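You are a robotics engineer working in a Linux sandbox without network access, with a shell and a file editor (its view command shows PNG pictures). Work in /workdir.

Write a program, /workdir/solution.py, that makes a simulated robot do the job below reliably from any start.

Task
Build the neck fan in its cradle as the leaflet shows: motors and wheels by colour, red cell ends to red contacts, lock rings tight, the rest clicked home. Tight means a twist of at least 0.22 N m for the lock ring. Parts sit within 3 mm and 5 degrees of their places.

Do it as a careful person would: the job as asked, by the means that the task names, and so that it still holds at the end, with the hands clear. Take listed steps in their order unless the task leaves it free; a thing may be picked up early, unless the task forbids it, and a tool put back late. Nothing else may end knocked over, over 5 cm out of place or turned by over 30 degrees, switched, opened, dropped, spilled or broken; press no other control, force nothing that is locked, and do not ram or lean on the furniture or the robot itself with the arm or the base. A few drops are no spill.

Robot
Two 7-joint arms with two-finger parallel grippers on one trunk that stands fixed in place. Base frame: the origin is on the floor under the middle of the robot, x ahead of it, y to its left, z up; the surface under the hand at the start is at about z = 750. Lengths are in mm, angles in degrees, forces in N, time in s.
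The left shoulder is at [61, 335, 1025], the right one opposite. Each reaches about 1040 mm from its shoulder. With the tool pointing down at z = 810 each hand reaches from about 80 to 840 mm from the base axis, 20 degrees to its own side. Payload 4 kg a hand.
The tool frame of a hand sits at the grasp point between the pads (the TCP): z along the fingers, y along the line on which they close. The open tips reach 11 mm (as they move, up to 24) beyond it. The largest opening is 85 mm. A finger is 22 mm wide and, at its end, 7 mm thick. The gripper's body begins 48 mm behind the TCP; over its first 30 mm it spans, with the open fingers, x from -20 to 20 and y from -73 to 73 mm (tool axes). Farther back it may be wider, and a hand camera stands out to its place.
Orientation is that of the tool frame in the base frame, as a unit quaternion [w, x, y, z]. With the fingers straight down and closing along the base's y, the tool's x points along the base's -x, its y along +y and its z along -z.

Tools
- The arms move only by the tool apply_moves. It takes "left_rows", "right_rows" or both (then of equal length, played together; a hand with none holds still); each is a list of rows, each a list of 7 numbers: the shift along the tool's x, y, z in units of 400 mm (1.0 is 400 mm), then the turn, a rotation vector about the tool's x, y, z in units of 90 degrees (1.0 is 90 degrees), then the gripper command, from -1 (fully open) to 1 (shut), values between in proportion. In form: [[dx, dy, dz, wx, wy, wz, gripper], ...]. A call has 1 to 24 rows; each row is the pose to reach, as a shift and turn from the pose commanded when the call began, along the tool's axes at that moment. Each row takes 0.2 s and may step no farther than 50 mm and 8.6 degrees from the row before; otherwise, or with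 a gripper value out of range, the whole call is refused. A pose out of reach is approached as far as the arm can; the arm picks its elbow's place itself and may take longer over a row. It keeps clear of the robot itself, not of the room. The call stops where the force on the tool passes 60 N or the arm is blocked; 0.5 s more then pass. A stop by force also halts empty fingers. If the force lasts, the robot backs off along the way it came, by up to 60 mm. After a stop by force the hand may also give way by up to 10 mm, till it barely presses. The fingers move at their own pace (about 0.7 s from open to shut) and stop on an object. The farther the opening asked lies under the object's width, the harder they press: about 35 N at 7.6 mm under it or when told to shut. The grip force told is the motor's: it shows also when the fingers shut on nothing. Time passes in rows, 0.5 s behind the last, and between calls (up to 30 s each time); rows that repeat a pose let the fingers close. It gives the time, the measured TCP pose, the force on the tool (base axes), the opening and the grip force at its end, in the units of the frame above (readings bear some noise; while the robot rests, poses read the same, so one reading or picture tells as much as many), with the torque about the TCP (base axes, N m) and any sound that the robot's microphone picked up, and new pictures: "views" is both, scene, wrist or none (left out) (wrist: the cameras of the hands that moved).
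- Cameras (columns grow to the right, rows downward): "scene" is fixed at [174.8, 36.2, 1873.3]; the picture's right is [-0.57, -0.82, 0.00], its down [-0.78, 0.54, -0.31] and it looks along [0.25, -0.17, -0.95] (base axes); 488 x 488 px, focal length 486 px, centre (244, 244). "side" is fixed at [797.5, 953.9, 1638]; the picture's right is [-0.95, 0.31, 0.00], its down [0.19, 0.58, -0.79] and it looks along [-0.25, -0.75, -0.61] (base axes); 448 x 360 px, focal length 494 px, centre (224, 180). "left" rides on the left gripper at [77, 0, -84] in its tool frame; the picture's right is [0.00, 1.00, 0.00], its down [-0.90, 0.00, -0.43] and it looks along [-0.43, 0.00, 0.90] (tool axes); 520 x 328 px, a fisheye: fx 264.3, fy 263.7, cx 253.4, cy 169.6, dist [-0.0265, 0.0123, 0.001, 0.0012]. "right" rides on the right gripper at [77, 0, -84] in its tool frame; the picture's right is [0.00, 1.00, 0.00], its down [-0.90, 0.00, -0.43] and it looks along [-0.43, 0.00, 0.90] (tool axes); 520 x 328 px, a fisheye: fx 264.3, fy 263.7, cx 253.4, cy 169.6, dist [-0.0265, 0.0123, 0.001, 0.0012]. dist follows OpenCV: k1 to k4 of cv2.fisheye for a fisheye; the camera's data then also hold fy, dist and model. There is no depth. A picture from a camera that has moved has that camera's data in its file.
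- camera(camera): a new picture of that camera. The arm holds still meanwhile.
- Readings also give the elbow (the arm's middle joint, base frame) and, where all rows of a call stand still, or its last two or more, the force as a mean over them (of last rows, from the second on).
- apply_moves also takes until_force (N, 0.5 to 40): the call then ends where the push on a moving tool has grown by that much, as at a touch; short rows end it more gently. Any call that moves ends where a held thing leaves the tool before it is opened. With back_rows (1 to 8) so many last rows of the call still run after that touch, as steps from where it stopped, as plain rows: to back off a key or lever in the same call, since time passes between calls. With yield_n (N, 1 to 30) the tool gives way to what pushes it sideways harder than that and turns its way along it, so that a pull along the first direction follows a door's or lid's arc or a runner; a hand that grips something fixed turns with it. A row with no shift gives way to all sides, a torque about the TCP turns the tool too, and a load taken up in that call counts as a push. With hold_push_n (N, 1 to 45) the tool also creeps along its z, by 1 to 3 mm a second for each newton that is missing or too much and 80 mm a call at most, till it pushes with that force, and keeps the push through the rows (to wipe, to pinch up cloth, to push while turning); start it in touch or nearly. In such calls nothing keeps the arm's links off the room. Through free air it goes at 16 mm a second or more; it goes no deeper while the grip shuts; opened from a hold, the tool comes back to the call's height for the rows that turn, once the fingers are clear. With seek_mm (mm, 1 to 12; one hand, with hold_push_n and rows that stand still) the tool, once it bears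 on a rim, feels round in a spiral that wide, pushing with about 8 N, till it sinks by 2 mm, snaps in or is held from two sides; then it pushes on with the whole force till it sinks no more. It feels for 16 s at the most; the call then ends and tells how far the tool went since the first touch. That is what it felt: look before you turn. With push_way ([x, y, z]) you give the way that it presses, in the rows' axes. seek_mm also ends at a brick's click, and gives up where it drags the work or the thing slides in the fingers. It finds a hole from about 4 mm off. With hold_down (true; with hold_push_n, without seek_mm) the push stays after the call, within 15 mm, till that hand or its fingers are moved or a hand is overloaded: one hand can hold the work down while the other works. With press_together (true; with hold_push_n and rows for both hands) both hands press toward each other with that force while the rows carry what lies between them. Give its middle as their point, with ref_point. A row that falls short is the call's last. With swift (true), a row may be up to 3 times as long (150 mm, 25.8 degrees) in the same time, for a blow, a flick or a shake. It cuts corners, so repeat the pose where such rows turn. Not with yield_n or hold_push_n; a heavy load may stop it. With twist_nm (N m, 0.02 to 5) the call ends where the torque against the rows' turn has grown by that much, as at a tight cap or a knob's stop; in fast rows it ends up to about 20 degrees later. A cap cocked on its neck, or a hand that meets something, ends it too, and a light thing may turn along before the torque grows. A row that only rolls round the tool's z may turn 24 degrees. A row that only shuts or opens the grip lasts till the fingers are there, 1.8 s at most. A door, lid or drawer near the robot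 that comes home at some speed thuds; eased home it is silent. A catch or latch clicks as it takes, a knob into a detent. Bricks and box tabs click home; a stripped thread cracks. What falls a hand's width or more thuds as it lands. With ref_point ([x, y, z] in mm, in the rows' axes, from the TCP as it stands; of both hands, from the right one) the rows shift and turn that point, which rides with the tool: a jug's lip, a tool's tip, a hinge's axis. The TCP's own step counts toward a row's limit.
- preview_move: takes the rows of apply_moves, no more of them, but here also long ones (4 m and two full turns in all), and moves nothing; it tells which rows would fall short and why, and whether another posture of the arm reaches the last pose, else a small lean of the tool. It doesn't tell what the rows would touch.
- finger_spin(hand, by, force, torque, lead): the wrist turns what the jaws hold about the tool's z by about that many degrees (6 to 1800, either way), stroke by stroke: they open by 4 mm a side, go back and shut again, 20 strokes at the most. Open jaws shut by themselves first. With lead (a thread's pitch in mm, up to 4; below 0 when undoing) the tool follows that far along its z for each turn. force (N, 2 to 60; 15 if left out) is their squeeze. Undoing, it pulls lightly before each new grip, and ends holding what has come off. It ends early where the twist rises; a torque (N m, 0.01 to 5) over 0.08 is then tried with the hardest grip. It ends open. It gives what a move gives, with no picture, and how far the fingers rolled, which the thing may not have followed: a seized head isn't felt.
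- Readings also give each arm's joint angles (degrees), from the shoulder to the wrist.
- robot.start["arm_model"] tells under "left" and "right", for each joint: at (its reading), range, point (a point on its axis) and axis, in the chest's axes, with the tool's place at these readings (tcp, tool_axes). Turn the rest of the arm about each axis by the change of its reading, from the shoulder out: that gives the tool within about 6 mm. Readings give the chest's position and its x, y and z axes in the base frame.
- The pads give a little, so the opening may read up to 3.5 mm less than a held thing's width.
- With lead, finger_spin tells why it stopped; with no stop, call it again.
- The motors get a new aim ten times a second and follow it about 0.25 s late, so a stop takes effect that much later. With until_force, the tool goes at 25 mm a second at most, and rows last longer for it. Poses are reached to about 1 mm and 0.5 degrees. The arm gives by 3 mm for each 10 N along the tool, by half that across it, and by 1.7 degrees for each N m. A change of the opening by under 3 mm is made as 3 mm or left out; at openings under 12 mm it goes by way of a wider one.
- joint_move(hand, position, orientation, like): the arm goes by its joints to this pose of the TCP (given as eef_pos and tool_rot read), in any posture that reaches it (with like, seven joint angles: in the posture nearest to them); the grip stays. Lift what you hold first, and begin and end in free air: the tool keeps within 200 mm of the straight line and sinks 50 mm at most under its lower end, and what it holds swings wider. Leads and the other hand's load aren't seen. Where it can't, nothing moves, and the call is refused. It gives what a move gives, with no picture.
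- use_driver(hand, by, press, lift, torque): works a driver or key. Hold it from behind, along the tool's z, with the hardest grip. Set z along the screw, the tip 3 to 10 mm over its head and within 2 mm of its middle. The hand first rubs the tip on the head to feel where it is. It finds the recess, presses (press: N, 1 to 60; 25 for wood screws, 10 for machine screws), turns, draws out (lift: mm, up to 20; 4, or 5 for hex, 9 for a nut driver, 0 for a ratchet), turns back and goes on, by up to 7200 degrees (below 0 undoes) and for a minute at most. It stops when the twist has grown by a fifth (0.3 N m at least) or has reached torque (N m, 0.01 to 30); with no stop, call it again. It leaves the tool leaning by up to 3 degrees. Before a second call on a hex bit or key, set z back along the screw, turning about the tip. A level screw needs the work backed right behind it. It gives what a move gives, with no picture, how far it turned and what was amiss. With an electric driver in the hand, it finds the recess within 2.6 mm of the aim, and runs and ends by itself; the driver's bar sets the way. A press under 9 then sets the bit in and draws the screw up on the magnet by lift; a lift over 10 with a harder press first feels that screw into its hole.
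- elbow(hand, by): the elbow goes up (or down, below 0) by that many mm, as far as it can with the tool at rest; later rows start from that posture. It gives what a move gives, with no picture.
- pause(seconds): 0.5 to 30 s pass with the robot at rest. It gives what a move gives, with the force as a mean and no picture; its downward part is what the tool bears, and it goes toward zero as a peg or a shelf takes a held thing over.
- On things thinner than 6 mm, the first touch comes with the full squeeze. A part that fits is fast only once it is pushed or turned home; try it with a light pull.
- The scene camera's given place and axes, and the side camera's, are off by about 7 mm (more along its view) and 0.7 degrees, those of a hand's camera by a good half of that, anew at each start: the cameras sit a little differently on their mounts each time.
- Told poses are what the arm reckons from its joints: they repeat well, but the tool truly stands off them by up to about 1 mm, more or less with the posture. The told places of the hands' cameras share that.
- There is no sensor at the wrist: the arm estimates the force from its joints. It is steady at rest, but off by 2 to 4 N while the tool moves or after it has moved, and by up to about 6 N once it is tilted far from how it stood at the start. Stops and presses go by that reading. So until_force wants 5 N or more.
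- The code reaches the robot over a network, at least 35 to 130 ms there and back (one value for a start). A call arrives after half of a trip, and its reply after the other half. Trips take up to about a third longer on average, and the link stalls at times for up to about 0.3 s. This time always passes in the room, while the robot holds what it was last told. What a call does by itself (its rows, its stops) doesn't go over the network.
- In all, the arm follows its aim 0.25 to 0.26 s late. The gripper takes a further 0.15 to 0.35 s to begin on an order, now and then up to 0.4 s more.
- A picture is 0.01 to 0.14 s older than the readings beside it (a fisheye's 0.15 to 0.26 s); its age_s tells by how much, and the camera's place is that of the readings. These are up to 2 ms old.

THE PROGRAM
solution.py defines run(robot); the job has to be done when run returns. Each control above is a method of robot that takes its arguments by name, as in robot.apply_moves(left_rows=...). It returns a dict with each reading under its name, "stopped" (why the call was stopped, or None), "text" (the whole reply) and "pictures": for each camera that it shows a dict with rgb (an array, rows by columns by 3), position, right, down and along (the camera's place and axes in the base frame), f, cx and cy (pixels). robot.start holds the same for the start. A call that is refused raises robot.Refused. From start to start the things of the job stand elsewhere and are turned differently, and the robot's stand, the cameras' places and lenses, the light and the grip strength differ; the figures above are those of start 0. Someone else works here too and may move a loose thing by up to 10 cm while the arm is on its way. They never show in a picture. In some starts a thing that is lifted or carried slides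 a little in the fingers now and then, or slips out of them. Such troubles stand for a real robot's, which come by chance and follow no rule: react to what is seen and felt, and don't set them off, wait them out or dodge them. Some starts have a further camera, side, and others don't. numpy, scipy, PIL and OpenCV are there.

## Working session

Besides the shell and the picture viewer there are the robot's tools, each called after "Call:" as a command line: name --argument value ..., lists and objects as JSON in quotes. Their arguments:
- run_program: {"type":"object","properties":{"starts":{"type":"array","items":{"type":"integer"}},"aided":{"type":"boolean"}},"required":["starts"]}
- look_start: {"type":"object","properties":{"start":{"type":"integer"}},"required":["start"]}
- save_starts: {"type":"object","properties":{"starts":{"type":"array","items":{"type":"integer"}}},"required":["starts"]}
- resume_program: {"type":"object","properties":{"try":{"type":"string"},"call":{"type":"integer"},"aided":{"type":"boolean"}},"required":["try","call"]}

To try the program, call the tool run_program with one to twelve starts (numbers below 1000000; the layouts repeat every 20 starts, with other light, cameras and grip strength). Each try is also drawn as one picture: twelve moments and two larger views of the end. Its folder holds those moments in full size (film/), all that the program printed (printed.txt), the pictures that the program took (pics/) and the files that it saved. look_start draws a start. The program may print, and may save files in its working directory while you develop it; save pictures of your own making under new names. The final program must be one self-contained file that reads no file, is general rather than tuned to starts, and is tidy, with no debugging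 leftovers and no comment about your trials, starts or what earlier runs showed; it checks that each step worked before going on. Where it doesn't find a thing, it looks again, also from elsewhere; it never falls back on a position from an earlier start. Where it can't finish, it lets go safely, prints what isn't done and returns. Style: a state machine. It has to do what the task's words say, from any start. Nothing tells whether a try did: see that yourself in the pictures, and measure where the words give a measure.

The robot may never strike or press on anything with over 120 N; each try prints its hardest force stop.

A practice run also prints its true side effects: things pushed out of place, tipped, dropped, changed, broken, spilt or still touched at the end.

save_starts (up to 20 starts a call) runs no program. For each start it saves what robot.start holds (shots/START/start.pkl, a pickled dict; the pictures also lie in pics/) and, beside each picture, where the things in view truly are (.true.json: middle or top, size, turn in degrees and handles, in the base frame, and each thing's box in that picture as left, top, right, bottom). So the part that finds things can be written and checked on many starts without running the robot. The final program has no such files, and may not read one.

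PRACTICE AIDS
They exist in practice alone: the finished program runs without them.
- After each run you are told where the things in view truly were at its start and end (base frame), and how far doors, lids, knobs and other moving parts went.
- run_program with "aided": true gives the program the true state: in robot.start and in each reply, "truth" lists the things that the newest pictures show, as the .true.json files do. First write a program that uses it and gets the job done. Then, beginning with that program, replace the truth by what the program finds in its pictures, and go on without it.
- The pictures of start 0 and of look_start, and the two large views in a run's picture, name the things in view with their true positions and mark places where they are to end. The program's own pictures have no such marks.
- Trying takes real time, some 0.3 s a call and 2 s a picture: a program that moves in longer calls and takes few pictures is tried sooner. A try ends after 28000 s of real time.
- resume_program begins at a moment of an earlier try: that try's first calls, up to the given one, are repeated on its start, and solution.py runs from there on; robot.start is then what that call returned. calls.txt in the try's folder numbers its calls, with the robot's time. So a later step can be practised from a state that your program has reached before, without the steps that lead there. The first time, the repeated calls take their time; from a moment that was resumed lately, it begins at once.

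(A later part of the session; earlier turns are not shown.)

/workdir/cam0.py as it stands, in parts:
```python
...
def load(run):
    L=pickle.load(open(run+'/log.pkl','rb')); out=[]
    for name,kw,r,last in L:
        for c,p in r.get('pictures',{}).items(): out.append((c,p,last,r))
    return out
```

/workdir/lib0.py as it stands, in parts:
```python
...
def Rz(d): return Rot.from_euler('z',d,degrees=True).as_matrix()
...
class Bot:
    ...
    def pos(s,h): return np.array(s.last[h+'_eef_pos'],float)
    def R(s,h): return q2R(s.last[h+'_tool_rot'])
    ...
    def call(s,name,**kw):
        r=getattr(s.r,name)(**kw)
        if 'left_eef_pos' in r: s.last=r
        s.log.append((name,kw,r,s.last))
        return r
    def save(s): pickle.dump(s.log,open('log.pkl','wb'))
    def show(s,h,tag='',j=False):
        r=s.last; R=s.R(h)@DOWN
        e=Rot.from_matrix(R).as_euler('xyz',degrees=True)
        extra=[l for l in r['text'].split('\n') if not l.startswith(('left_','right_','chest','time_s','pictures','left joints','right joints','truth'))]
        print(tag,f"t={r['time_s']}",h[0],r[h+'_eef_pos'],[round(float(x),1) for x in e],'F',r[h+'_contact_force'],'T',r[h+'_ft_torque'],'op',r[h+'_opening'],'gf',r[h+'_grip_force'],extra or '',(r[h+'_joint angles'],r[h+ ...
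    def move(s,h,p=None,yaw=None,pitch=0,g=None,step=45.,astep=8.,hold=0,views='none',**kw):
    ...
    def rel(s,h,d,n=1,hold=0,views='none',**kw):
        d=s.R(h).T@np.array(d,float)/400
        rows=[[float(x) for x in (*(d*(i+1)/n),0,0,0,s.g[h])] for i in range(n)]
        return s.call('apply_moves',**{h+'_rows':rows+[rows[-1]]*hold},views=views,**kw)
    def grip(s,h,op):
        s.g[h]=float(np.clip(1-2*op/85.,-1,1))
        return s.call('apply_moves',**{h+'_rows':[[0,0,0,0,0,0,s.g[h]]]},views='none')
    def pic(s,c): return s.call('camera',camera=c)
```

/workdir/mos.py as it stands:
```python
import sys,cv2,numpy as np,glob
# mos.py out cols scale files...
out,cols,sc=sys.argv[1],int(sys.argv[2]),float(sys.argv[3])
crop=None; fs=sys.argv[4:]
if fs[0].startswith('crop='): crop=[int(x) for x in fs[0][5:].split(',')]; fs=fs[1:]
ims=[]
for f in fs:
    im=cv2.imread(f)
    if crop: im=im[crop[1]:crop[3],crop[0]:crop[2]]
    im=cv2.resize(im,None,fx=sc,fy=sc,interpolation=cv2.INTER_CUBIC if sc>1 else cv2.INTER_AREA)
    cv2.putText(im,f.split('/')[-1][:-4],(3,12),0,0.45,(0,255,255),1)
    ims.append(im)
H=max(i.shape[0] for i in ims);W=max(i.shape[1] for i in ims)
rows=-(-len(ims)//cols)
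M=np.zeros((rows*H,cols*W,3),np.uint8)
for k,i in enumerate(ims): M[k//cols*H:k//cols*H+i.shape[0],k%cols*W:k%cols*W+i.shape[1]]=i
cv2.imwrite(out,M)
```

View /workdir/v/a.png

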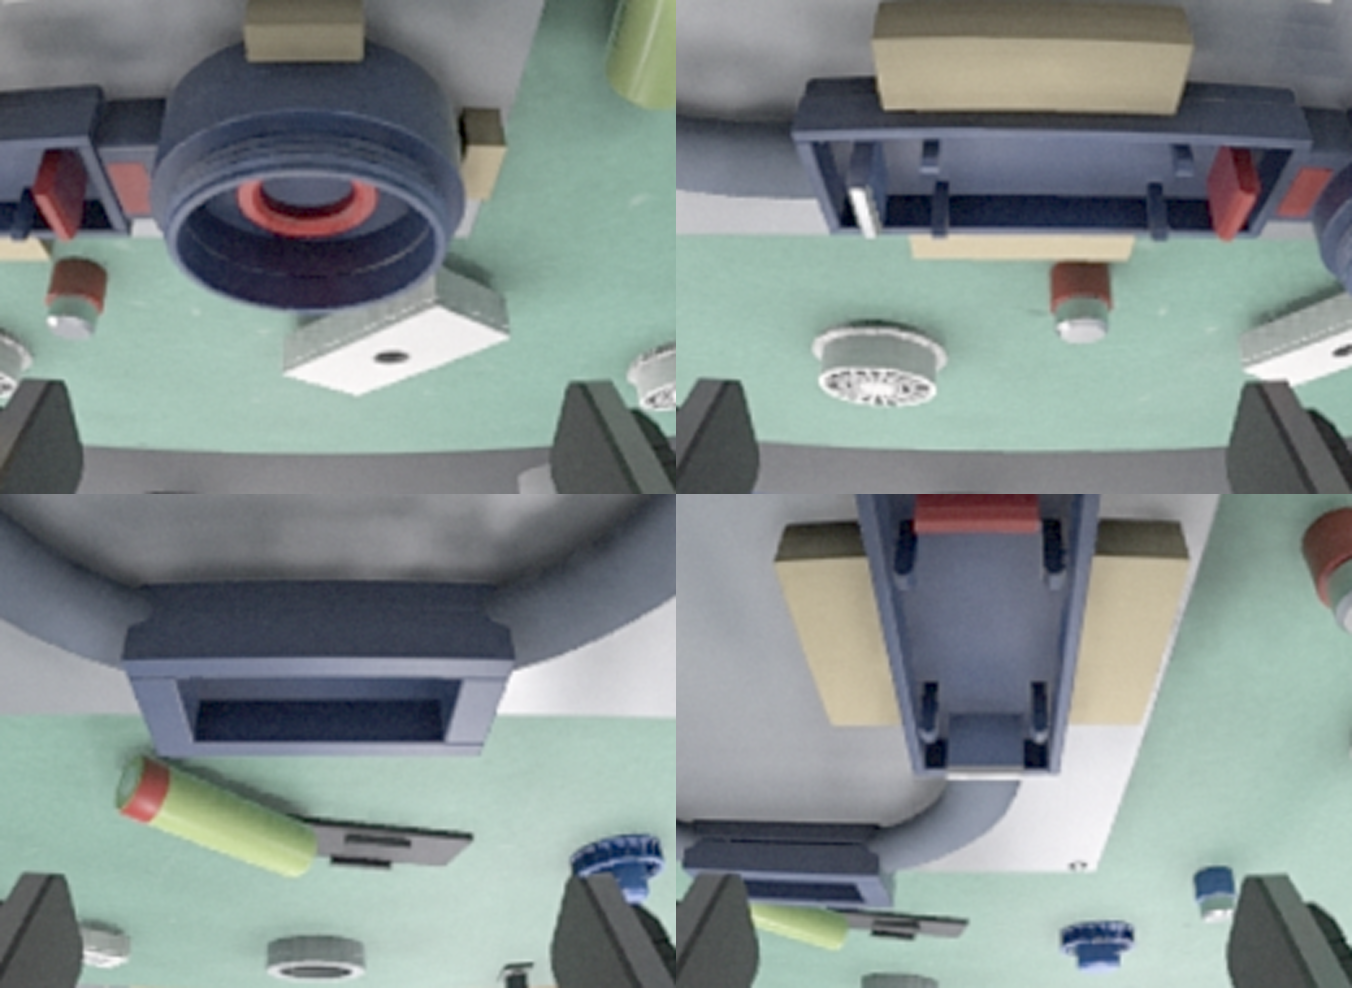

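```bash
cd /workdir; cat > fit0.py <<'E'
import numpy as np, cv2, pickle
from scipy.spatial.transform import Rotation as Rot
from scipy.ndimage import map_coordinates
from lib0 import q2R,Rz
from cam0 import load
M0=np.array([[0,-0.90259,-0.43051],[1,0,0],[0,-0.43051,0.90259]]); C0=np.array([77,0,-84.5])
class View:
    def __init__(s,hand,p,last):
        s.hand=hand; s.p=p; s.rgb=p['rgb']; s.tcp=np.array(last[hand+'_eef_pos']); s.opening=last[hand+'_opening']
        s.Rt=Rot.from_matrix(np.column_stack([p['right'],p['down'],p['along']])@M0.T).as_matrix()
        s.img=cv2.GaussianBlur(np.sqrt(s.rgb.astype(np.float32)/255),(0,0),0.6)
        s.set(np.zeros(6))
    def set(s,m):
        s.pos=s.tcp+s.Rt@(C0+m[:3]); s.R=s.Rt@M0@Rot.from_rotvec(np.radians(m[3:6])).as_matrix()
    def project(s,P):
        p=s.p; Q=(np.asarray(P,float)-s.pos)@s.R
        r=np.hypot(Q[...,0],Q[...,1])+1e-9; th=np.arctan2(r,Q[...,2]); k=p['dist']; t2=th*th
        d=th*(1+t2*(k[0]+t2*(k[1]+t2*(k[2]+t2*k[3]))))/r
        return np.stack([p['f']*Q[...,0]*d+p['cx'],p['fy']*Q[...,1]*d+p['cy']],-1)
    def ortho(s,c,half,z,res):
        xs=c[0]+half[0]-np.arange(int(2*half[0]/res)+1)*res; ys=c[1]+half[1]-np.arange(int(2*half[1]/res)+1)*res
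        X,Y=np.meshgrid(xs,ys,indexing='ij'); uv=s.project(np.stack([X,Y,np.full_like(X,z)],-1)).astype(np.float32)
        return cv2.remap(s.rgb,uv[...,0],uv[...,1],cv2.INTER_CUBIC)
def rect(cx,cy,hx,hy,z,n):
    P=[];T=[]
    for (a,b),(c,d),k in (((-1,-1),(1,-1),n[0]),((1,-1),(1,1),n[1]),((1,1),(-1,1),n[0]),((-1,1),(-1,-1),n[1])):
        f=(np.arange(k)+.5)/k
        P.append(np.column_stack([cx+hx*(a+(c-a)*f),cy+hy*(b+(d-b)*f),np.full(k,z)])); T.append(np.tile([(c-a)/2,(d-b)/2,0],(k,1)))
    return np.vstack(P),np.vstack(T)
def circ(cx,cy,r,z,n):
    a=np.arange(n)*2*np.pi/n
    return np.column_stack([cx+r*np.cos(a),cy+r*np.sin(a),np.full(n,z)]),np.column_stack([-np.sin(a),np.cos(a),0*a])
def inside(sol,Q,e=0.25):
    kind,cx,cy,o,z0,z1,h,zf=sol
    x,y,z=np.abs(Q[...,0]-cx),np.abs(Q[...,1]-cy),Q[...,2]
    def ins(o,e): return np.hypot(x,y)<o-e if np.isscalar(o) else (x<o[0]-e)&(y<o[1]-e)
    m=ins(o,e)&(z>z0-e)&(z<z1-e)
    if h is not None: m&=~(ins(h,-e)&(z>zf-e))
    return m
def visible(P,cam,solids):
    d=cam-P; d/=np.linalg.norm(d,axis=1)[:,None]
    Q=P[:,None]+d[:,None]*np.arange(0,45,0.7)[None,:,None]
    hid=np.zeros(len(P),bool)
    for s in solids: hid|=inside(s,Q).any(1)
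    return ~hid
def edges(solids,counts):
    P=[];T=[];I=[]
    for i,(kind,cx,cy,o,z0,z1,h,zf) in enumerate(solids):
        for j,(oo,z) in enumerate(((o,z1),(o,z0),(h,z1),(h,zf))):
            if oo is None or 'TBtb'[j] not in kind: continue
            if (i,j) not in counts: counts[i,j]=int(oo*2*np.pi/2.5) if np.isscalar(oo) else (int(oo[0]*2/3),int(oo[1]*2/3))
            p,t=circ(cx,cy,oo,z,counts[i,j]) if np.isscalar(oo) else rect(cx,cy,oo[0],oo[1],z,counts[i,j])
            P.append(p);T.append(t);I.append(np.full(len(p),i*4+j))
    return np.vstack(P),np.vstack(T),np.concatenate(I)
def measure(v,W,TW,reach):
    uv=v.project(W); t=v.project(W+0.5*TW)-uv; t/=np.linalg.norm(t,axis=1)[:,None]+1e-9; n=np.column_stack([-t[:,1],t[:,0]])
    s=np.arange(-reach-1.5,reach+1.51,0.5)
    prof=0
    for a in (-1.5,0,1.5):
        q=(uv[:,None]+n[:,None]*s[None,:,None]+a*t[:,None]).astype(np.float32)
        prof=prof+cv2.remap(v.img,q[...,0],q[...,1],cv2.INTER_CUBIC)/3
    g=np.linalg.norm(prof[:,2:]-prof[:,:-2],axis=2); s=s[1:-1]
    pk=np.zeros_like(g,bool); pk[:,1:-1]=(g[:,1:-1]>=g[:,:-2])&(g[:,1:-1]>g[:,2:])
    sc=np.where(pk,np.minimum(g,0.08)*np.exp(-0.5*(s/(0.6*reach))**2),0); k=np.clip(sc.argmax(1),1,len(s)-2); i=np.arange(len(k))
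    a,b,c=g[i,k-1],g[i,k],g[i,k+1]; off=s[k]+0.25*(a-c)/np.minimum(a-2*b+c,-1e-6)
    w=np.where(sc.max(1)>0,np.clip((b-0.012)/0.05,0,1),0)
    return uv+n*np.clip(off,-reach-1,reach+1)[:,None],n,w
def onpic(v,uv):
    ok=(uv[:,0]>8)&(uv[:,0]<512)&(uv[:,1]>6)&(uv[:,1]<322)&(np.hypot(uv[:,0]-253,uv[:,1]-170)<255)
    return ok&~((uv[:,1]>200)&(np.abs(uv[:,0]-258)>75)&(np.abs(uv[:,0]-258)<140+(uv[:,1]-200)*1.))
def solve(views,model,G,free,reaches,use=None,verbose=True):
    counts={}
    def world(G):
        S=model(G); P,T,I=edges(S,counts); R=Rz(G['yaw']); c=np.array([G['x'],G['y'],G['z']])
        return P@R.T+c,T@R.T,I,P,S,R,c
    def setm(G):
        for v in views: v.set(np.array([G.get(v.hand[0]+str(i),0.) for i in range(6)]))
    for reach in reaches:
        setm(G); W,TW,I,P,S,R,c=world(G); obs=[]
        for v in views:
            ok=onpic(v,v.project(W))
            if use is not None: ok&=np.isin(I//4,use)
            idx=np.flatnonzero(ok)
            if len(idx): idx=idx[visible(P[idx],R.T@(v.pos-c),S)]
            if len(idx): obs.append((v,idx,*measure(v,W[idx],TW[idx],reach)))
        def res(G):
            setm(G); W=world(G)[0]
            return np.concatenate([((v.project(W[idx])-q)*n).sum(1) for v,idx,q,n,w in obs])
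        w0=np.concatenate([o[4] for o in obs])
        r=res(G); J=np.column_stack([(res({**G,k:G.get(k,0)+0.05})-r)/0.05 for k in free]); d=np.zeros(len(free))
        for it in range(6):
            w=w0/(1+((r+J@d)/max(0.5,reach/5))**2)
            H=J.T@(J*w[:,None])+np.eye(len(free))*0.5; d=-np.linalg.solve(H,J.T@(w*r))
        for k,x in zip(free,d): G[k]=G.get(k,0)+x
        r=res(G)
        if verbose: print('reach',reach,'n',len(r),'med',round(float(np.median(np.abs(r[w0>0.3]))),3),'step',round(float(np.abs(d).max()),2))
    return obs,r,w0,np.concatenate([I[o[1]] for o in obs]),world(G)
def overlay(v,W,idx,sc=3,box=(0,0,520,328),gamma=0.7):
    im=cv2.resize(((v.rgb/255.)**gamma*255).astype(np.uint8),None,fx=sc,fy=sc,interpolation=cv2.INTER_CUBIC)
    for u in v.project(W[idx]): cv2.circle(im,(int((u[0]+.5)*sc*16-8),int((u[1]+.5)*sc*16-8)),14,(255,255,0),-1,cv2.LINE_AA,4)
    return im[int(box[1]*sc):int(box[3]*sc),int(box[0]*sc):int(box[2]*sc),::-1]
E
cat > band0.py <<'E'
from fit0 import *
def band(G):
    g=lambda k:G[k]; S=[('T',0,g('pl_y'),(g('pl_hx'),g('pl_hy')),-8,0,None,0)]
    for s in (-1,1):
        ax=s*g('ax')
        for t in (-1,1): S.append(('TB',ax+t*g('bl_dx'),g('bl_y'),(g('bl_hx'),g('bl_hy')),0,g('bl_z'),None,0))
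    for s in (-1,1):
        ax=s*g('ax')
        S+=[('Tt',ax,g('pod_y'),g('so_R'),g('fl_z'),g('so_z'),g('so_r'),g('fl_z')),
            ('TB',ax,g('pod_y'),g('pod_R'),0,g('pod_z'),g('pod_r'),g('fl_z')),
            ('Tt',ax,g('pod_y'),g('nk_R'),g('pod_z'),g('nk_z'),g('pod_r'),0),
            ('TBt',ax,g('tr_y'),(g('tr_hx'),g('tr_hy')),0,g('tr_z'),(g('tr_ix'),g('tr_iy')),g('tr_f')),
            ('T',ax,g('rc_y'),(g('rc_hx'),g('rc_hy')),g('tr_f'),g('rc_z'),None,0),
            ('T',ax,g('sc_y'),(g('sc_hx'),g('rc_hy')),g('tr_f'),g('sc_z'),None,0),
            ('T',ax,g('tg_y'),(g('tg_hx'),g('tg_hy')),0,g('tg_z'),None,0)]
    S.append(('TBt',0,g('np_y'),(g('np_hx'),g('np_hy')),0,g('np_z'),(g('np_ix'),g('np_iy')),g('np_f')))
    return S
G0=dict(x=550,y=-29,z=758,yaw=0,pl_y=0,pl_hx=110,pl_hy=140,ax=70,bl_dx=27,bl_y=-7,bl_hx=8,bl_hy=26,bl_z=8,pod_y=-98,so_R=13,so_r=9.5,fl_z=3,so_z=9,pod_R=27,pod_z=18,pod_r=22.5,nk_R=24.5,nk_z=28,
 tr_y=-12,tr_hx=18,tr_hy=48,tr_z=13,tr_ix=16,tr_iy=46,tr_f=3,rc_y=-47,rc_hx=9,rc_hy=1.5,rc_z=19,sc_y=22,sc_hx=8,sc_z=19,tg_y=-66,tg_hx=8,tg_hy=3.5,tg_z=12,np_y=106,np_hx=35,np_hy=18,np_z=20,np_ix=26,np_iy=12,np_f=5)
if __name__=='__main__':
    V=[View(c,p,l) for c,p,l,r in load('runs/005_start4')]
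    G=dict(G0); mo=[h+str(i) for h in 'rl' for i in range(6)]
    far=[v for v in V if v.tcp[2]>880]
    solve(far,band,G,mo+['x','y','yaw'],[10,8,6],use=range(5))
    solve(V,band,G,mo+['x','y','yaw','pl_hx','pl_hy','bl_dx','bl_y','bl_hx','bl_hy','bl_z','ax'],[8,6,4,3],use=range(5))
    print({k:round(float(x),2) for k,x in G.items() if G0.get(k)!=x})
    obs,r,w,I,Wd=solve(V,band,G,['x'],[1])
    cv2.imwrite('v/a.png',np.vstack([overlay(obs[k][0],Wd[0],obs[k][1],2.5,(20,30,520,240)) for k in (8,20,6)]))
    pickle.dump(G,open('G.pkl','wb'))
E
time python3 band0.py
```

```text
reach 10 n 2289 med 0.58 step 3.68
reach 8 n 2323 med 0.48 step 1.57
reach 6 n 2324 med 0.476 step 0.7
reach 8 n 7159 med 0.428 step 5.21
reach 6 n 6119 med 0.33 step 0.66
reach 4 n 6109 med 0.318 step 0.1
reach 3 n 6111 med 0.314 step 0.09
{'x': 549.73, 'y': -27.87, 'yaw': -0.0, 'pl_hx': 107.23, 'pl_hy': 136.31, 'ax': 68.11, 'bl_dx': 25.67, 'bl_y': -8.0, 'bl_hx': 8.26, 'bl_hy': 24.88, 'bl_z': 9.73, 'r0': -2.63, 'r1': 1.26, 'r2': 5.73, 'r3': 0.16, 'r4': -0.17, 'r5': -0.11, 'l0': -1.99, 'l1': -3.19, 'l2': 1.68, 'l3': -0.08, 'l4': -0.31, 'l5': -0.28}
reach 1 n 22174 med 0.584 step 0.01
real	0m2.096s
user	0m2.549s
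sys	0m0.172s
```

View /workdir/v/a.png

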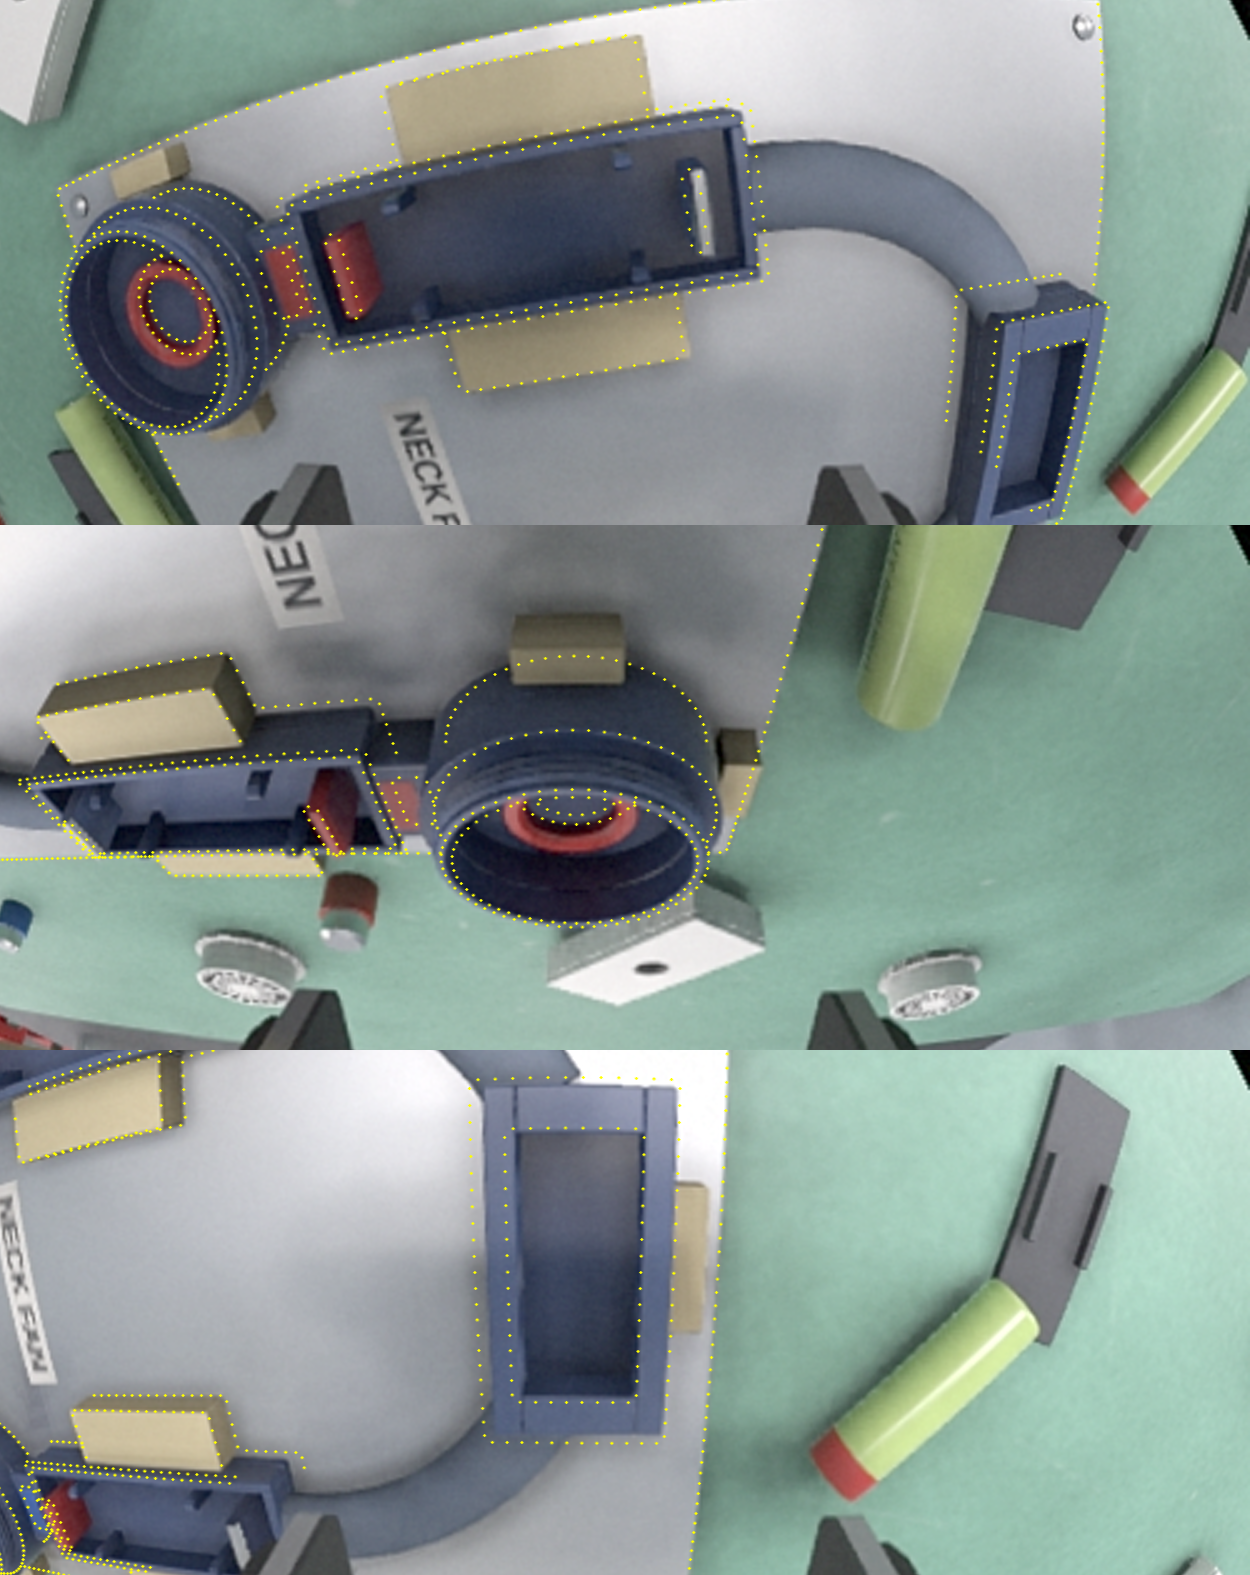

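```bash
cd /workdir; cat > band1.py <<'E'
from band0 import *
import band0
def band2(G):
    S=band(G); g=lambda k:G[k]
    for s in (-1,1):
        ax=s*g('ax')
        for t in (-1,1): S.append(('TB',ax+t*g('sb_d'),g('pod_y'),(g('sb_t'),g('sb_l')),0,g('sb_z'),None,0))
        S.append(('TB',ax,g('pod_y')-g('sb_d'),(g('sb_l'),g('sb_t')),0,g('sb_z'),None,0))
    S.append(('TB',0,g('nb_y'),(g('nb_l'),g('sb_t')),0,g('sb_z'),None,0))
    return S
if __name__=='__main__':
    V=[View(c,p,l) for c,p,l,r in load('runs/005_start4')]
    G=pickle.load(open('G.pkl','rb')); mo=[h+str(i) for h in 'rl' for i in range(6)]
    G.update(so_z=12,so_R=13,tr_hx=17,tr_hy=46,tr_y=-12.5,tr_ix=14.8,tr_iy=43.8,np_y=107,np_hx=34,np_hy=17,np_ix=25.3,np_iy=11.3,sb_d=31,sb_t=3.5,sb_l=10,sb_z=10,nb_y=128,nb_l=15,rc_y=-46.5,tg_y=-65)
    free=[k for k in G if k not in ('z','pl_y','fl_z','tr_f','np_f')]
    solve(V,band2,G,[k for k in free if k not in mo],[4,4,3])
    solve(V,band2,G,free,[3,3,2,2,2])
    print({k:round(float(x),2) for k,x in G.items()})
    obs,r,w,I,Wd=solve(V,band2,G,free+['z'],[2,2,2])
    print({k:round(float(x),2) for k,x in G.items()})
    print([ (i//4,'TBtb'[i%4],int((I==i).sum()),round(float(np.median(np.abs(r[I==i]))),2),round(float(w[I==i].mean()),1)) for i in map(int,np.unique(I))])
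    k=0
    print('per view',[round(float(np.median(np.abs(x))),2) for x in np.split(r,np.cumsum([len(o[1]) for o in obs])[:-1])])
    cv2.imwrite('v/a.png',np.vstack([overlay(obs[k][0],Wd[0],obs[k][1],2.5,(20,30,520,240)) for k in (8,20,13)]))
    pickle.dump(G,open('G1.pkl','wb'))
E
time python3 band1.py
```

```text
reach 4 n 23661 med 0.503 step 1.47
reach 4 n 24002 med 0.453 step 0.75
reach 3 n 24866 med 0.412 step 0.48
reach 3 n 24635 med 0.383 step 0.72
reach 3 n 24622 med 0.384 step 0.38
reach 2 n 24619 med 0.369 step 0.57
reach 2 n 24620 med 0.365 step 0.46
reach 2 n 24621 med 0.364 step 0.29
{'x': 549.72, 'y': -27.89, 'z': 758.0, 'yaw': 0.0, 'pl_y': 0.0, 'pl_hx': 107.09, 'pl_hy': 136.21, 'ax': 67.92, 'bl_dx': 25.69, 'bl_y': -8.01, 'bl_hx': 8.16, 'bl_hy': 24.93, 'bl_z': 9.63, 'pod_y': -96.78, 'so_R': 13.25, 'so_r': 8.99, 'fl_z': 3.0, 'so_z': 14.67, 'pod_R': 28.78, 'pod_z': 19.37, 'pod_r': 22.79, 'nk_R': 22.79, 'nk_z': 27.71, 'tr_y': -12.98, 'tr_hx': 16.77, 'tr_hy': 45.49, 'tr_z': 13.45, 'tr_ix': 14.34, 'tr_iy': 42.9, 'tr_f': 3.0, 'rc_y': -47.77, 'rc_hx': 8.31, 'rc_hy': 1.37, 'rc_z': 19.99, 'sc_y': 21.81, 'sc_hx': 8.22, 'sc_z': 19.82, 'tg_y': -63.48, 'tg_hx': 8.13, 'tg_hy': 3.92, 'tg_z': 13.47, 'np_y': 106.89, 'np_hx': 33.77, 'np_hy': 16.81, 'np_z': 18.39, 'np_ix': 25.32, 'np_iy': 11.32, 'np_f': 5.0, 'r0': -2.74, 'r1': 1.16, 'r2': 6.02, 'r3': 0.19, 'r4': -0.15, 'r5': -0.07, 'l0': -1.68, 'l1': -4.32, 'l2': 2.18, 'l3': -0.18, 'l4': -0.03, 'l5': -0.41, 'sb_d': 33.15, 'sb_t': 3.65, 'sb_l': 8.9, 'sb_z': 9.83, 'nb_y': 128.39, 'nb_l': 14.8}
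reach 2 n 24622 med 0.363 step 0.58
reach 2 n 24617 med 0.364 step 0.25
reach 2 n 24621 med 0.364 step 0.18
{'x': 549.72, 'y': -27.89, 'z': 758.93, 'yaw': 0.01, 'pl_y': 0.0, 'pl_hx': 107.0, 'pl_hy': 136.15, 'ax': 67.92, 'bl_dx': 25.72, 'bl_y': -8.02, 'bl_hx': 8.18, 'bl_hy': 24.94, 'bl_z': 9.37, 'pod_y': -96.79, 'so_R': 13.0, 'so_r': 8.93, 'fl_z': 3.0, 'so_z': 15.01, 'pod_R': 28.8, 'pod_z': 19.1, 'pod_r': 22.81, 'nk_R': 22.81, 'nk_z': 27.43, 'tr_y': -12.96, 'tr_hx': 16.78, 'tr_hy': 45.5, 'tr_z': 13.25, 'tr_ix': 14.34, 'tr_iy': 42.88, 'tr_f': 3.0, 'rc_y': -47.81, 'rc_hx': 8.3, 'rc_hy': 1.35, 'rc_z': 19.71, 'sc_y': 21.85, 'sc_hx': 8.23, 'sc_z': 19.48, 'tg_y': -63.47, 'tg_hx': 8.13, 'tg_hy': 3.91, 'tg_z': 13.31, 'np_y': 106.87, 'np_hx': 33.76, 'np_hy': 16.81, 'np_z': 18.31, 'np_ix': 25.31, 'np_iy': 11.31, 'np_f': 5.0, 'r0': -2.76, 'r1': 1.17, 'r2': 5.28, 'r3': 0.19, 'r4': -0.15, 'r5': -0.09, 'l0': -1.51, 'l1': -4.36, 'l2': 1.51, 'l3': -0.22, 'l4': -0.02, 'l5': -0.42, 'sb_d': 33.17, 'sb_t': 3.7, 'sb_l': 8.94, 'sb_z': 9.5, 'nb_y': 128.38, 'nb_l': 14.78}
[(0, 'T', 3330, 0.32, 0.9), (1, 'T', 589, 0.36, 0.9), (1, 'B', 74, 0.55, 1.0), (2, 'T', 848, 0.32, 0.9), (2, 'B', 285, 0.29, 1.0), (3, 'T', 725, 0.32, 1.0), (3, 'B', 315, 0.38, 1.0), (4, 'T', 398, 0.35, 0.9), (4, 'B', 29, 0.36, 0.9), (5, 'T', 589, 0.53, 1.0), (5, 't', 402, 0.56, 1.0), (6, 'T', 1200, 0.43, 0.8), (6, 'B', 378, 0.94, 0.9), (7, 'T', 917, 0.3, 1.0), (7, 't', 917, 0.3, 1.0), (8, 'T', 1598, 0.4, 0.9), (8, 'B', 366, 0.39, 0.9), (8, 't', 1426, 0.34, 0.9), (9, 'T', 205, 0.33, 1.0), (10, 'T', 183, 0.36, 0.9), (11, 'T', 255, 0.38, 1.0), (12, 'T', 467, 0.46, 1.0), (12, 't', 321, 0.46, 1.0), (13, 'T', 916, 0.43, 0.8), (13, 'B', 315, 0.85, 0.9), (14, 'T', 704, 0.28, 1.0), (14, 't', 704, 0.28, 1.0), (15, 'T', 1281, 0.43, 0.9),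 (15, 'B', 292, 0.4, 0.9), (15, 't', 1133, 0.33, 1.0), (16, 'T', 149, 0.48, 1.0), (17, 'T', 143, 0.58, 0.9), (18, 'T', 210, 0.31, 0.8), (19, 'T', 778, 0.45, 0.9), (19, 'B', 378, 0.3, 0.9), (19, 't', 543, 0.57, 1.0), (20, 'T', 111, 0.4, 0.9), (20, 'B', 36, 0.31, 1.0), (21, 'T', 231, 0.38, 0.9), (21, 'B', 104, 0.2, 1.0), (22, 'T', 114, 0.32, 0.9), (22, 'B', 34, 0.24, 1.0), (23, 'T', 181, 0.25, 1.0), (23, 'B', 90, 0.23, 1.0), (24, 'T', 83, 0.31, 0.9), (24, 'B', 20, 0.51, 0.8), (25, 'T', 95, 0.28, 0.9), (25, 'B', 31, 0.3, 1.0), (26, 'T', 115, 0.33, 0.9), (26, 'B', 13, 0.31, 1.0)]
per view [0.25, 0.29, 0.36, 0.36, 0.34, 0.22, 0.31, 0.48, 0.51, 0.34, 0.46, 0.32, 0.37, 0.29, 0.27, 0.22, 0.29, 0.49, 0.41, 0.73, 0.47, 0.82, 0.39, 0.48, 0.37, 0.43]
real	0m8.708s
user	0m10.238s
sys	0m0.152s
```

```bash
cd /workdir
cat > ex0.py <<'E'
from lib0 import *
def tip(w): return 11+math.sqrt(57.5**2-(37-(85-w)/2)**2)-44
def extra(r): return [l for l in r['text'].split('\n') if not l.startswith(('left_','right_','chest','time_s','pictures','left joints','right joints','truth'))]
def goto(b,h,p,yaw):
    b.move(h,p,yaw,hold=1)
    e=np.array(p)-b.pos(h)
    if np.abs(e).max()>0.4: b.move(h,p,yaw,hold=1)
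def pick(b,h,xy,yaw,w,ztip):
    b.g[h]=1-2*(w+16)/85
    b.move(h,[*xy,860],yaw); goto(b,h,[*xy,ztip+tip(w)+30],yaw); b.show(h,'over')
    goto(b,h,[*xy,ztip+tip(w)],yaw); b.show(h,'at')
    b.grip(h,0); b.show(h,'gripped'); b.move(h,[*xy,860],yaw); b.show(h,'lifted')
def profile(b,h,step,fmax,n=40):
    f0=np.array(b.last[h+'_contact_force']); out=[]
    for i in range(n):
        r=b.rel(h,[0,0,-step]); f=np.array(r[h+'_contact_force'])-f0
        out.append(f"{b.pos(h)[2]:.1f}:{f[2]:.0f}({f[0]:.0f},{f[1]:.0f})"+(str(extra(r)) if extra(r) else ''))
        if f[2]>fmax or r['stopped']: break
    print(' '.join(out)); b.show(h,'end')
def truth(b,names,cam='scene'):
    r=b.pic(cam)
    t=r['truth']; t=t['things'] if isinstance(t,dict) else t
    for x in t:
        if any(n in x['name'] for n in names): print('   T',x['name'],x['centre'],x['yaw'],x['tilt'],x['foot_top_z'])
E
cat > solution.py <<'E'
import sys; sys.path.insert(0,'/workdir')
from ex0 import *
def run(robot):
    b=Bot(robot); h='right'; pod=(481.7,-124.7)
    b.move('left',[350,450,1000],90)
    def part(name,xy,w,ztip,zbot):
        pick(b,h,xy,-90,w,ztip); tz=ztip+tip(w)-750
        b.move(h,[*pod,860],-90); goto(b,h,[*pod,792+tz],-90); b.pic(h)
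        goto(b,h,[*pod,zbot+tz],-90); print('bottom = z -',round(tz,1))
        profile(b,h,1,28)
        b.pic(h); b.rel(h,[0,0,6]); b.grip(h,w+4); b.show(h,'rel'); b.move(h,[*pod,850],-90); truth(b,[name],h)
    part('red motor',(411,-54),16,764,776)
    part('red blower',(552,-316),24,763,787)
    part('grille',(332,-283),42,759,791)
    b.save()
E
```

```text
(no output)
```

Call:
run_program --starts '[4]' --aided true

```text
start 4: the program ran to its end; ended at 104 s after 121 calls; force stops 0; side effects: none; picture: runs/006_start4/film.png
truly, at the start (base frame, mm): intake grille middle [332.0, -283.0, 759.0], turned 144.0 degrees; intake grille middle [352.0, 13.0, 759.0], turned 127.0 degrees; red motor middle [411.0, -54.0, 761.0], turned -29.0 degrees; blue motor middle [387.0, 135.0, 761.0], turned 42.0 degrees; red blower wheel middle [552.0, -316.0, 761.0], turned -157.0 degrees; blue blower wheel middle [426.0, 225.0, 761.0], turned -45.0 degrees; lock ring middle [672.0, -445.0, 758.0], turned -151.0 degrees; lock ring middle [553.0, 373.0, 758.0], turned 162.0 degrees; battery cell middle [535.0, -186.0, 759.0], turned 96.0 degrees; battery cell middle [581.0, 163.0, 761.0], turned 49.0 degrees; arm cover middle [653.0, -317.0, 759.0], turned -79.0 degrees; arm cover middle [704.0, 330.0, 759.0], turned -127.0 degrees; switch board middle [407.0, 463.0, 764.0], turned 99.0 degrees; switch cover middle [388.0, -149.0, 759.0], turned -40.0 degrees; cell rest middle [560.0, -215.0, 754.0], turned 0.0 degrees; neck band middle [550.0, -29.0, 772.0], turned 0.0 degrees
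truly, at the end (base frame, mm): intake grille middle [482.0, -125.0, 792.0], turned 139.0 degrees; intake grille middle [352.0, 13.0, 759.0], turned 127.0 degrees; red motor middle [482.0, -125.0, 780.0], turned -31.0 degrees; blue motor middle [387.0, 135.0, 761.0], turned 42.0 degrees; red blower wheel middle [482.0, -125.0, 786.0], turned -162.0 degrees; blue blower wheel middle [426.0, 225.0, 761.0], turned -45.0 degrees; lock ring middle [672.0, -445.0, 758.0], turned -151.0 degrees; lock ring middle [553.0, 373.0, 758.0], turned 162.0 degrees; battery cell middle [535.0, -186.0, 759.0], turned 96.0 degrees; battery cell middle [581.0, 163.0, 761.0], turned 49.0 degrees; arm cover middle [653.0, -317.0, 759.0], turned -79.0 degrees; arm cover middle [704.0, 330.0, 759.0], turned -127.0 degrees; switch board middle [407.0, 463.0, 764.0], turned 99.0 degrees; switch cover middle [388.0, -149.0, 759.0], turned -40.0 degrees; neck band middle [550.0, -29.0, 772.0], turned 0.0 degrees; cell rest middle [560.0, -215.0, 754.0], turned 0.0 degrees
 F [-1.4, 1.0, -0.5] T [-0.35, -0.3, 0.2] op 19.5 gf 0.0  
   T red motor [482.0, -125.0, 780.0] -30.0 0 [769.0, 790.0]
over t=37.8 r [551.7, -315.0, 817.4] [0.0, -0.3, -90.0] F [-1.3, 0.6, 1.4] T [-0.12, -0.19, 0.13] op 40.3 gf 0.0  
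at t=39.7 r [552.2, -316.3, 787.3] [0.2, 0.2, -90.0] F [-1.7, -0.3, 0.0] T [0.06, -0.24, 0.11] op 40.3 gf 0.1  
gripped t=40.8 r [552.3, -316.3, 787.4] [0.2, 0.2, -90.0] F [-1.7, -0.5, 0.1] T [0.1, -0.25, 0.11] op 23.7 gf 42.0  
lifted t=41.8 r [550.8, -316.0, 860.1] [-0.1, -0.2, -90.0] F [-2.7, 0.6, -1.5] T [-0.06, -0.35, 0.05] op 23.7 gf 41.8  
bottom = z - 37.1
822.6:1(-0,-0) 821.8:2(-0,-1) 820.6:1(-2,-1) 819.5:2(-0,-2) 818.6:3(1,-1) 818.5:4(0,-1) 818.4:6(1,-2) 818.1:8(-1,-1) 818.1:8(0,-2) 818.2:10(-1,-1) 817.5:10(-1,-1) 817.1:11(-1,-1) 817.0:13(-2,-2) 816.5:15(-2,-1) 816.4:17(-3,-2) 816.3:19(-3,-2) 816.3:21(-4,-2) 816.3:21(-4,-2) 816.2:23(-4,-3) 816.1:25(-5,-3) 816.0:27(-5,-3) 816.0:29(-6,-4)
end t=63.7 r [482.5, -123.6, 816.0] [0.0, -0.2, -90.0] F [-6.5, -3.8, 28.7] T [-0.2, 0.18, 0.12] op 23.7 gf 42.1  
rel t=66.1 r [482.2, -123.9, 816.0] [-0.2, -0.1, -90.1] F [-0.8, -0.3, 0.4] T [-0.14, -0.11, 0.12] op 28.0 gf 0.1  
   T red blower wheel [482.0, -124.0, 791.0] -160.0 6 [777.0, 805.0]
over t=70.7 r [332.8, -283.6, 812.0] [0.1, 0.1, -90.2] F [-0.6, 0.9, -1.1] T [-0.15, -0.2, 0.32] op 57.9 gf 0.0  
at t=72.6 r [332.4, -283.4, 781.1] [0.2, 0.0, -90.2] F [-1.0, 1.0, -1.7] T [-0.42, -0.14, 0.08] op 57.9 gf 0.2  
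gripped t=74.3 r [332.4, -283.1, 781.5] [-0.1, 0.1, -90.2] F [-1.3, 0.8, 0.3] T [-0.3, -0.16, 0.07] op 42.9 gf 41.5  
lifted t=75.4 r [331.6, -282.7, 859.8] [-0.0, 0.2, -90.2] F [-2.1, 0.7, -0.7] T [-0.14, -0.36, 0.06] op 42.9 gf 41.7  
bottom = z - 31.4
821.1:1(-0,1) 820.6:2(-1,1) 820.6:4(-1,1) 820.5:6(-2,1) 820.5:8(-2,0) 820.5:10(-2,0) 820.4:12(-3,-0) 820.4:14(-3,-1) 820.4:16(-4,-1) 820.3:17(-3,0) 820.0:18(-4,-0) 819.2:20(-3,-1) 819.1:20(-3,-1) 818.8:23(-4,-1) 818.3:23(-4,-1) 817.7:23(-4,-1) 817.4:24(-4,-1) 810.4:14(-1,-0)['heard: snap'] 810.4:15(-1,-0) 810.4:17(-1,-1) 810.4:19(-2,-1) 810.4:21(-2,-1) 810.4:23(-3,-2) 810.4:25(-3,-2) 810.4:27(-4,-2) 810.4:29(-4,-2)
end t=99.5 r [482.1, -123.9, 810.4] [0.2, -0.1, -89.6] F [-6.1, -2.8, 28.1] T [0.09, 0.16, 0.18] op 41.9 gf 39.8  
rel t=102.7 r [481.7, -124.2, 810.5] [0.2, -0.1, -89.7] F [-0.1, 0.8, 0.7] T [-0.03, -0.08, 0.17] op 46.1 gf 0.0  
   T intake grille [482.0, -125.0, 792.0] 139.0 0 [783.0, 801.0]
   T intake grille [352.0, 13.0, 759.0] 127.0 0 [750.0, 768.0]
```

```bash
cd /workdir; head -9 runs/006_start4/printed.txt | cut -c1-700; ls runs/006_start4/pics/*.png | tr '\n' ' ' | sed 's/runs.006_start4.pics.//g'; P=runs/006_start4/pics; python3 mos.py v/a.png 3 1.8 crop=130,110,390,328 $(ls $P/*_right.png | tail -9 | sed -n '1,6p;8,8p')
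```

```text
over t=7.0 r [411.1, -54.1, 818.2] [-0.2, 0.0, -90.0] F [-1.2, 1.0, -0.8] T [-0.19, -0.23, 0.11] op 32.0 gf 0.1  
at t=7.9 r [411.1, -53.7, 788.5] [0.3, -0.2, -90.0] F [-2.5, -0.5, 0.6] T [0.04, -0.42, 0.11] op 32.0 gf 0.0  
gripped t=9.3 r [411.2, -53.8, 788.7] [0.3, -0.2, -90.0] F [-2.4, -0.8, 1.0] T [0.05, -0.43, 0.11] op 14.7 gf 41.8  
lifted t=10.4 r [411.4, -54.5, 860.4] [0.1, 0.1, -90.0] F [-1.0, -0.2, -0.6] T [-0.14, -0.3, 0.12] op 14.7 gf 41.7  
bottom = z - 38.4
813.1:1(-0,-1) 812.0:1(-1,-0) 810.8:1(-2,0) 810.1:2(-2,1) 808.9:3(-1,1) 808.8:4(-2,0) 808.8:7(-2,0) 808.7:8(-1,-0) 808.7:10(-2,1) 808.6:12(-2,0) 808.6:14(-3,-2) 808.5:15(-2,-0) 808.5:16(-3,-0) 808.5:18(-3,-1) 807.7:18(-2,-2)['heard: snap'] 807.7:20(-5,-2) 807.4:22(-5,-3) 807.4:24(-5,-2) 807.3:26(-4,-2) 807.2:28(-6,-2) 807.2:30(-5,-3)
end t=31.1 r [481.7, -124.5, 807.2] [0.6, 0.1, -90.0] F [-5.9, -1.7, 27.8] T [-0.48, -0.22, 0.24] op 14.7 gf 41.5  
rel t=33.5 r [481.4, -124.8, 807.3] [0.4, 0.1, -90.0] F [-1.4, 1.0, -0.5] T [-0.35, -0.3, 0.2] op 19.5 gf 0.0  
   T red motor [482.0, -125.0, 780.0] -30.0 0 [769.0, 790.0]
000_left.png 000_right.png 000_scene.png 000_side.png 012_right.png 039_right.png 044_right.png 057_right.png 085_right.png 090_right.png 102_right.png 135_right.png 140_right.png 
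```

View /workdir/v/a.png

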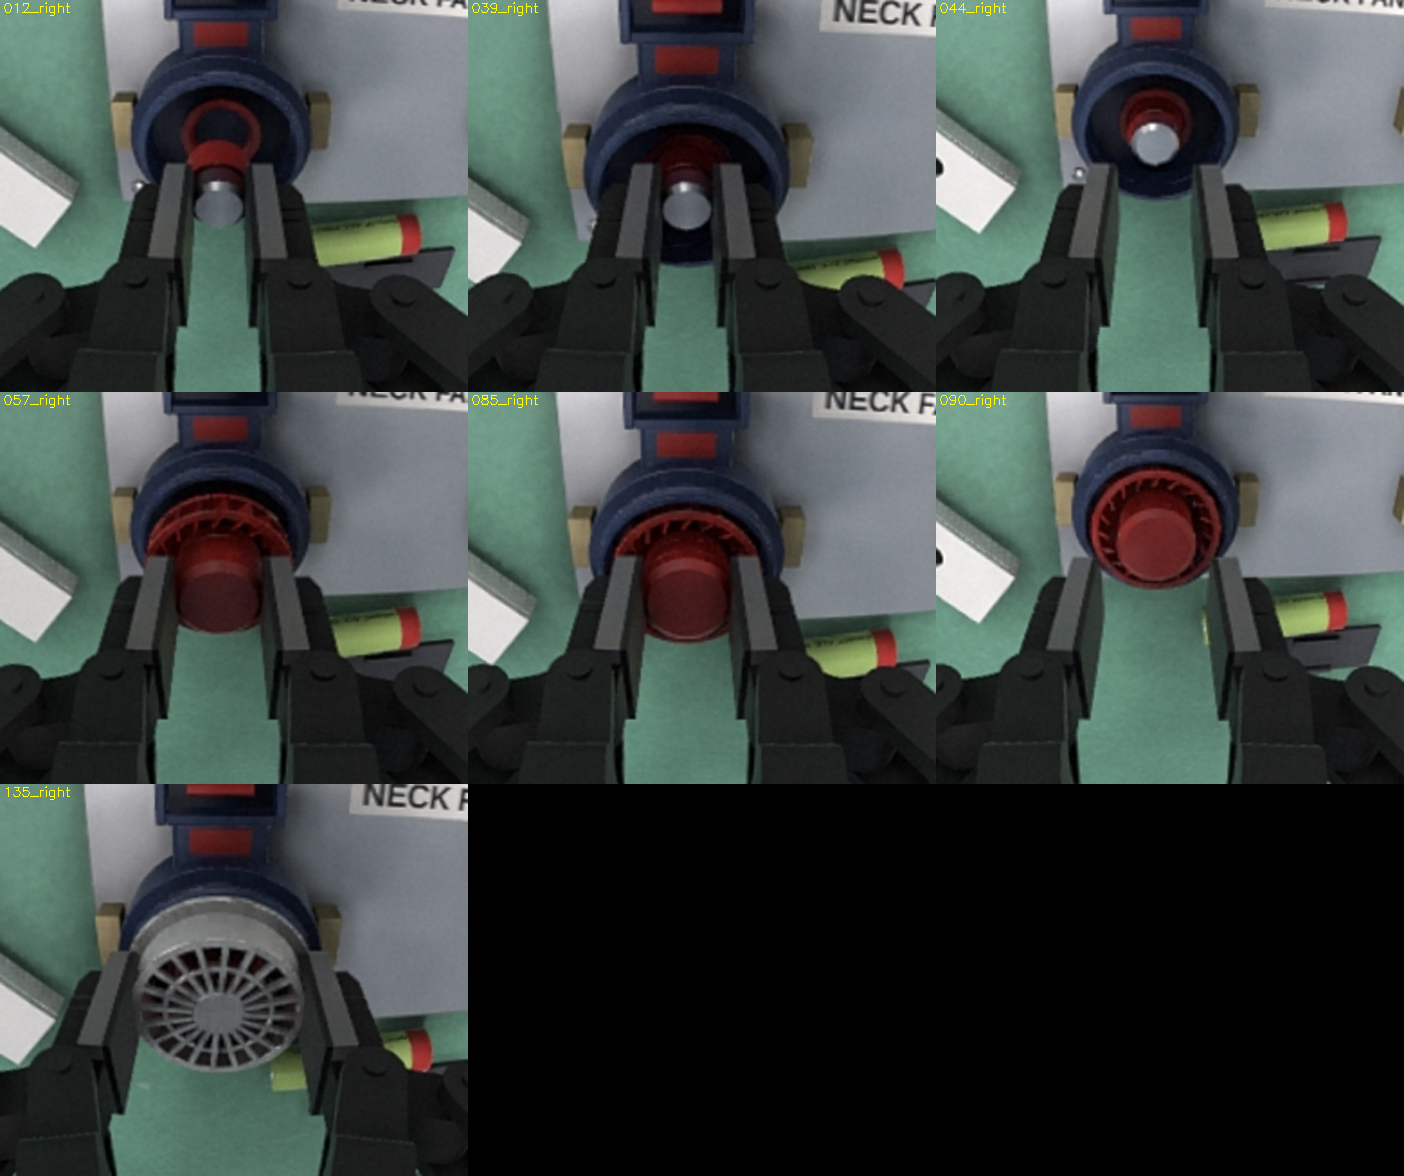

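```bash
cd /workdir
cat > solution.py <<'E'
import sys; sys.path.insert(0,'/workdir')
from ex0 import *
def run(robot):
    b=Bot(robot); h='right'; pod=(481.7,-124.7)
    pick(b,h,(672,-445),-90,58,755); tz=755+tip(58)-750
    b.move(h,[*pod,860],-60); goto(b,h,[*pod,804+tz],-60); b.pic(h)
    goto(b,h,[*pod,790+tz],-60); print('bottom = z -',round(tz,1))
    profile(b,h,1,5); print(b.last.keys())
    for i in range(10):
        r=b.call('apply_moves',right_rows=[[0,0,0,0,0,k*12/90,1] for k in (1,2)],hold_push_n=6,twist_nm=0.3,views='none'); b.show(h,'turn')
        if r['stopped']: break
    truth(b,['lock'],h)
    r=b.call('finger_spin',hand=h,by=720,torque=0.3,lead=2); b.show(h,'spin')
    truth(b,['lock'],h)
    b.save()
E
```

```text
(no output)
```

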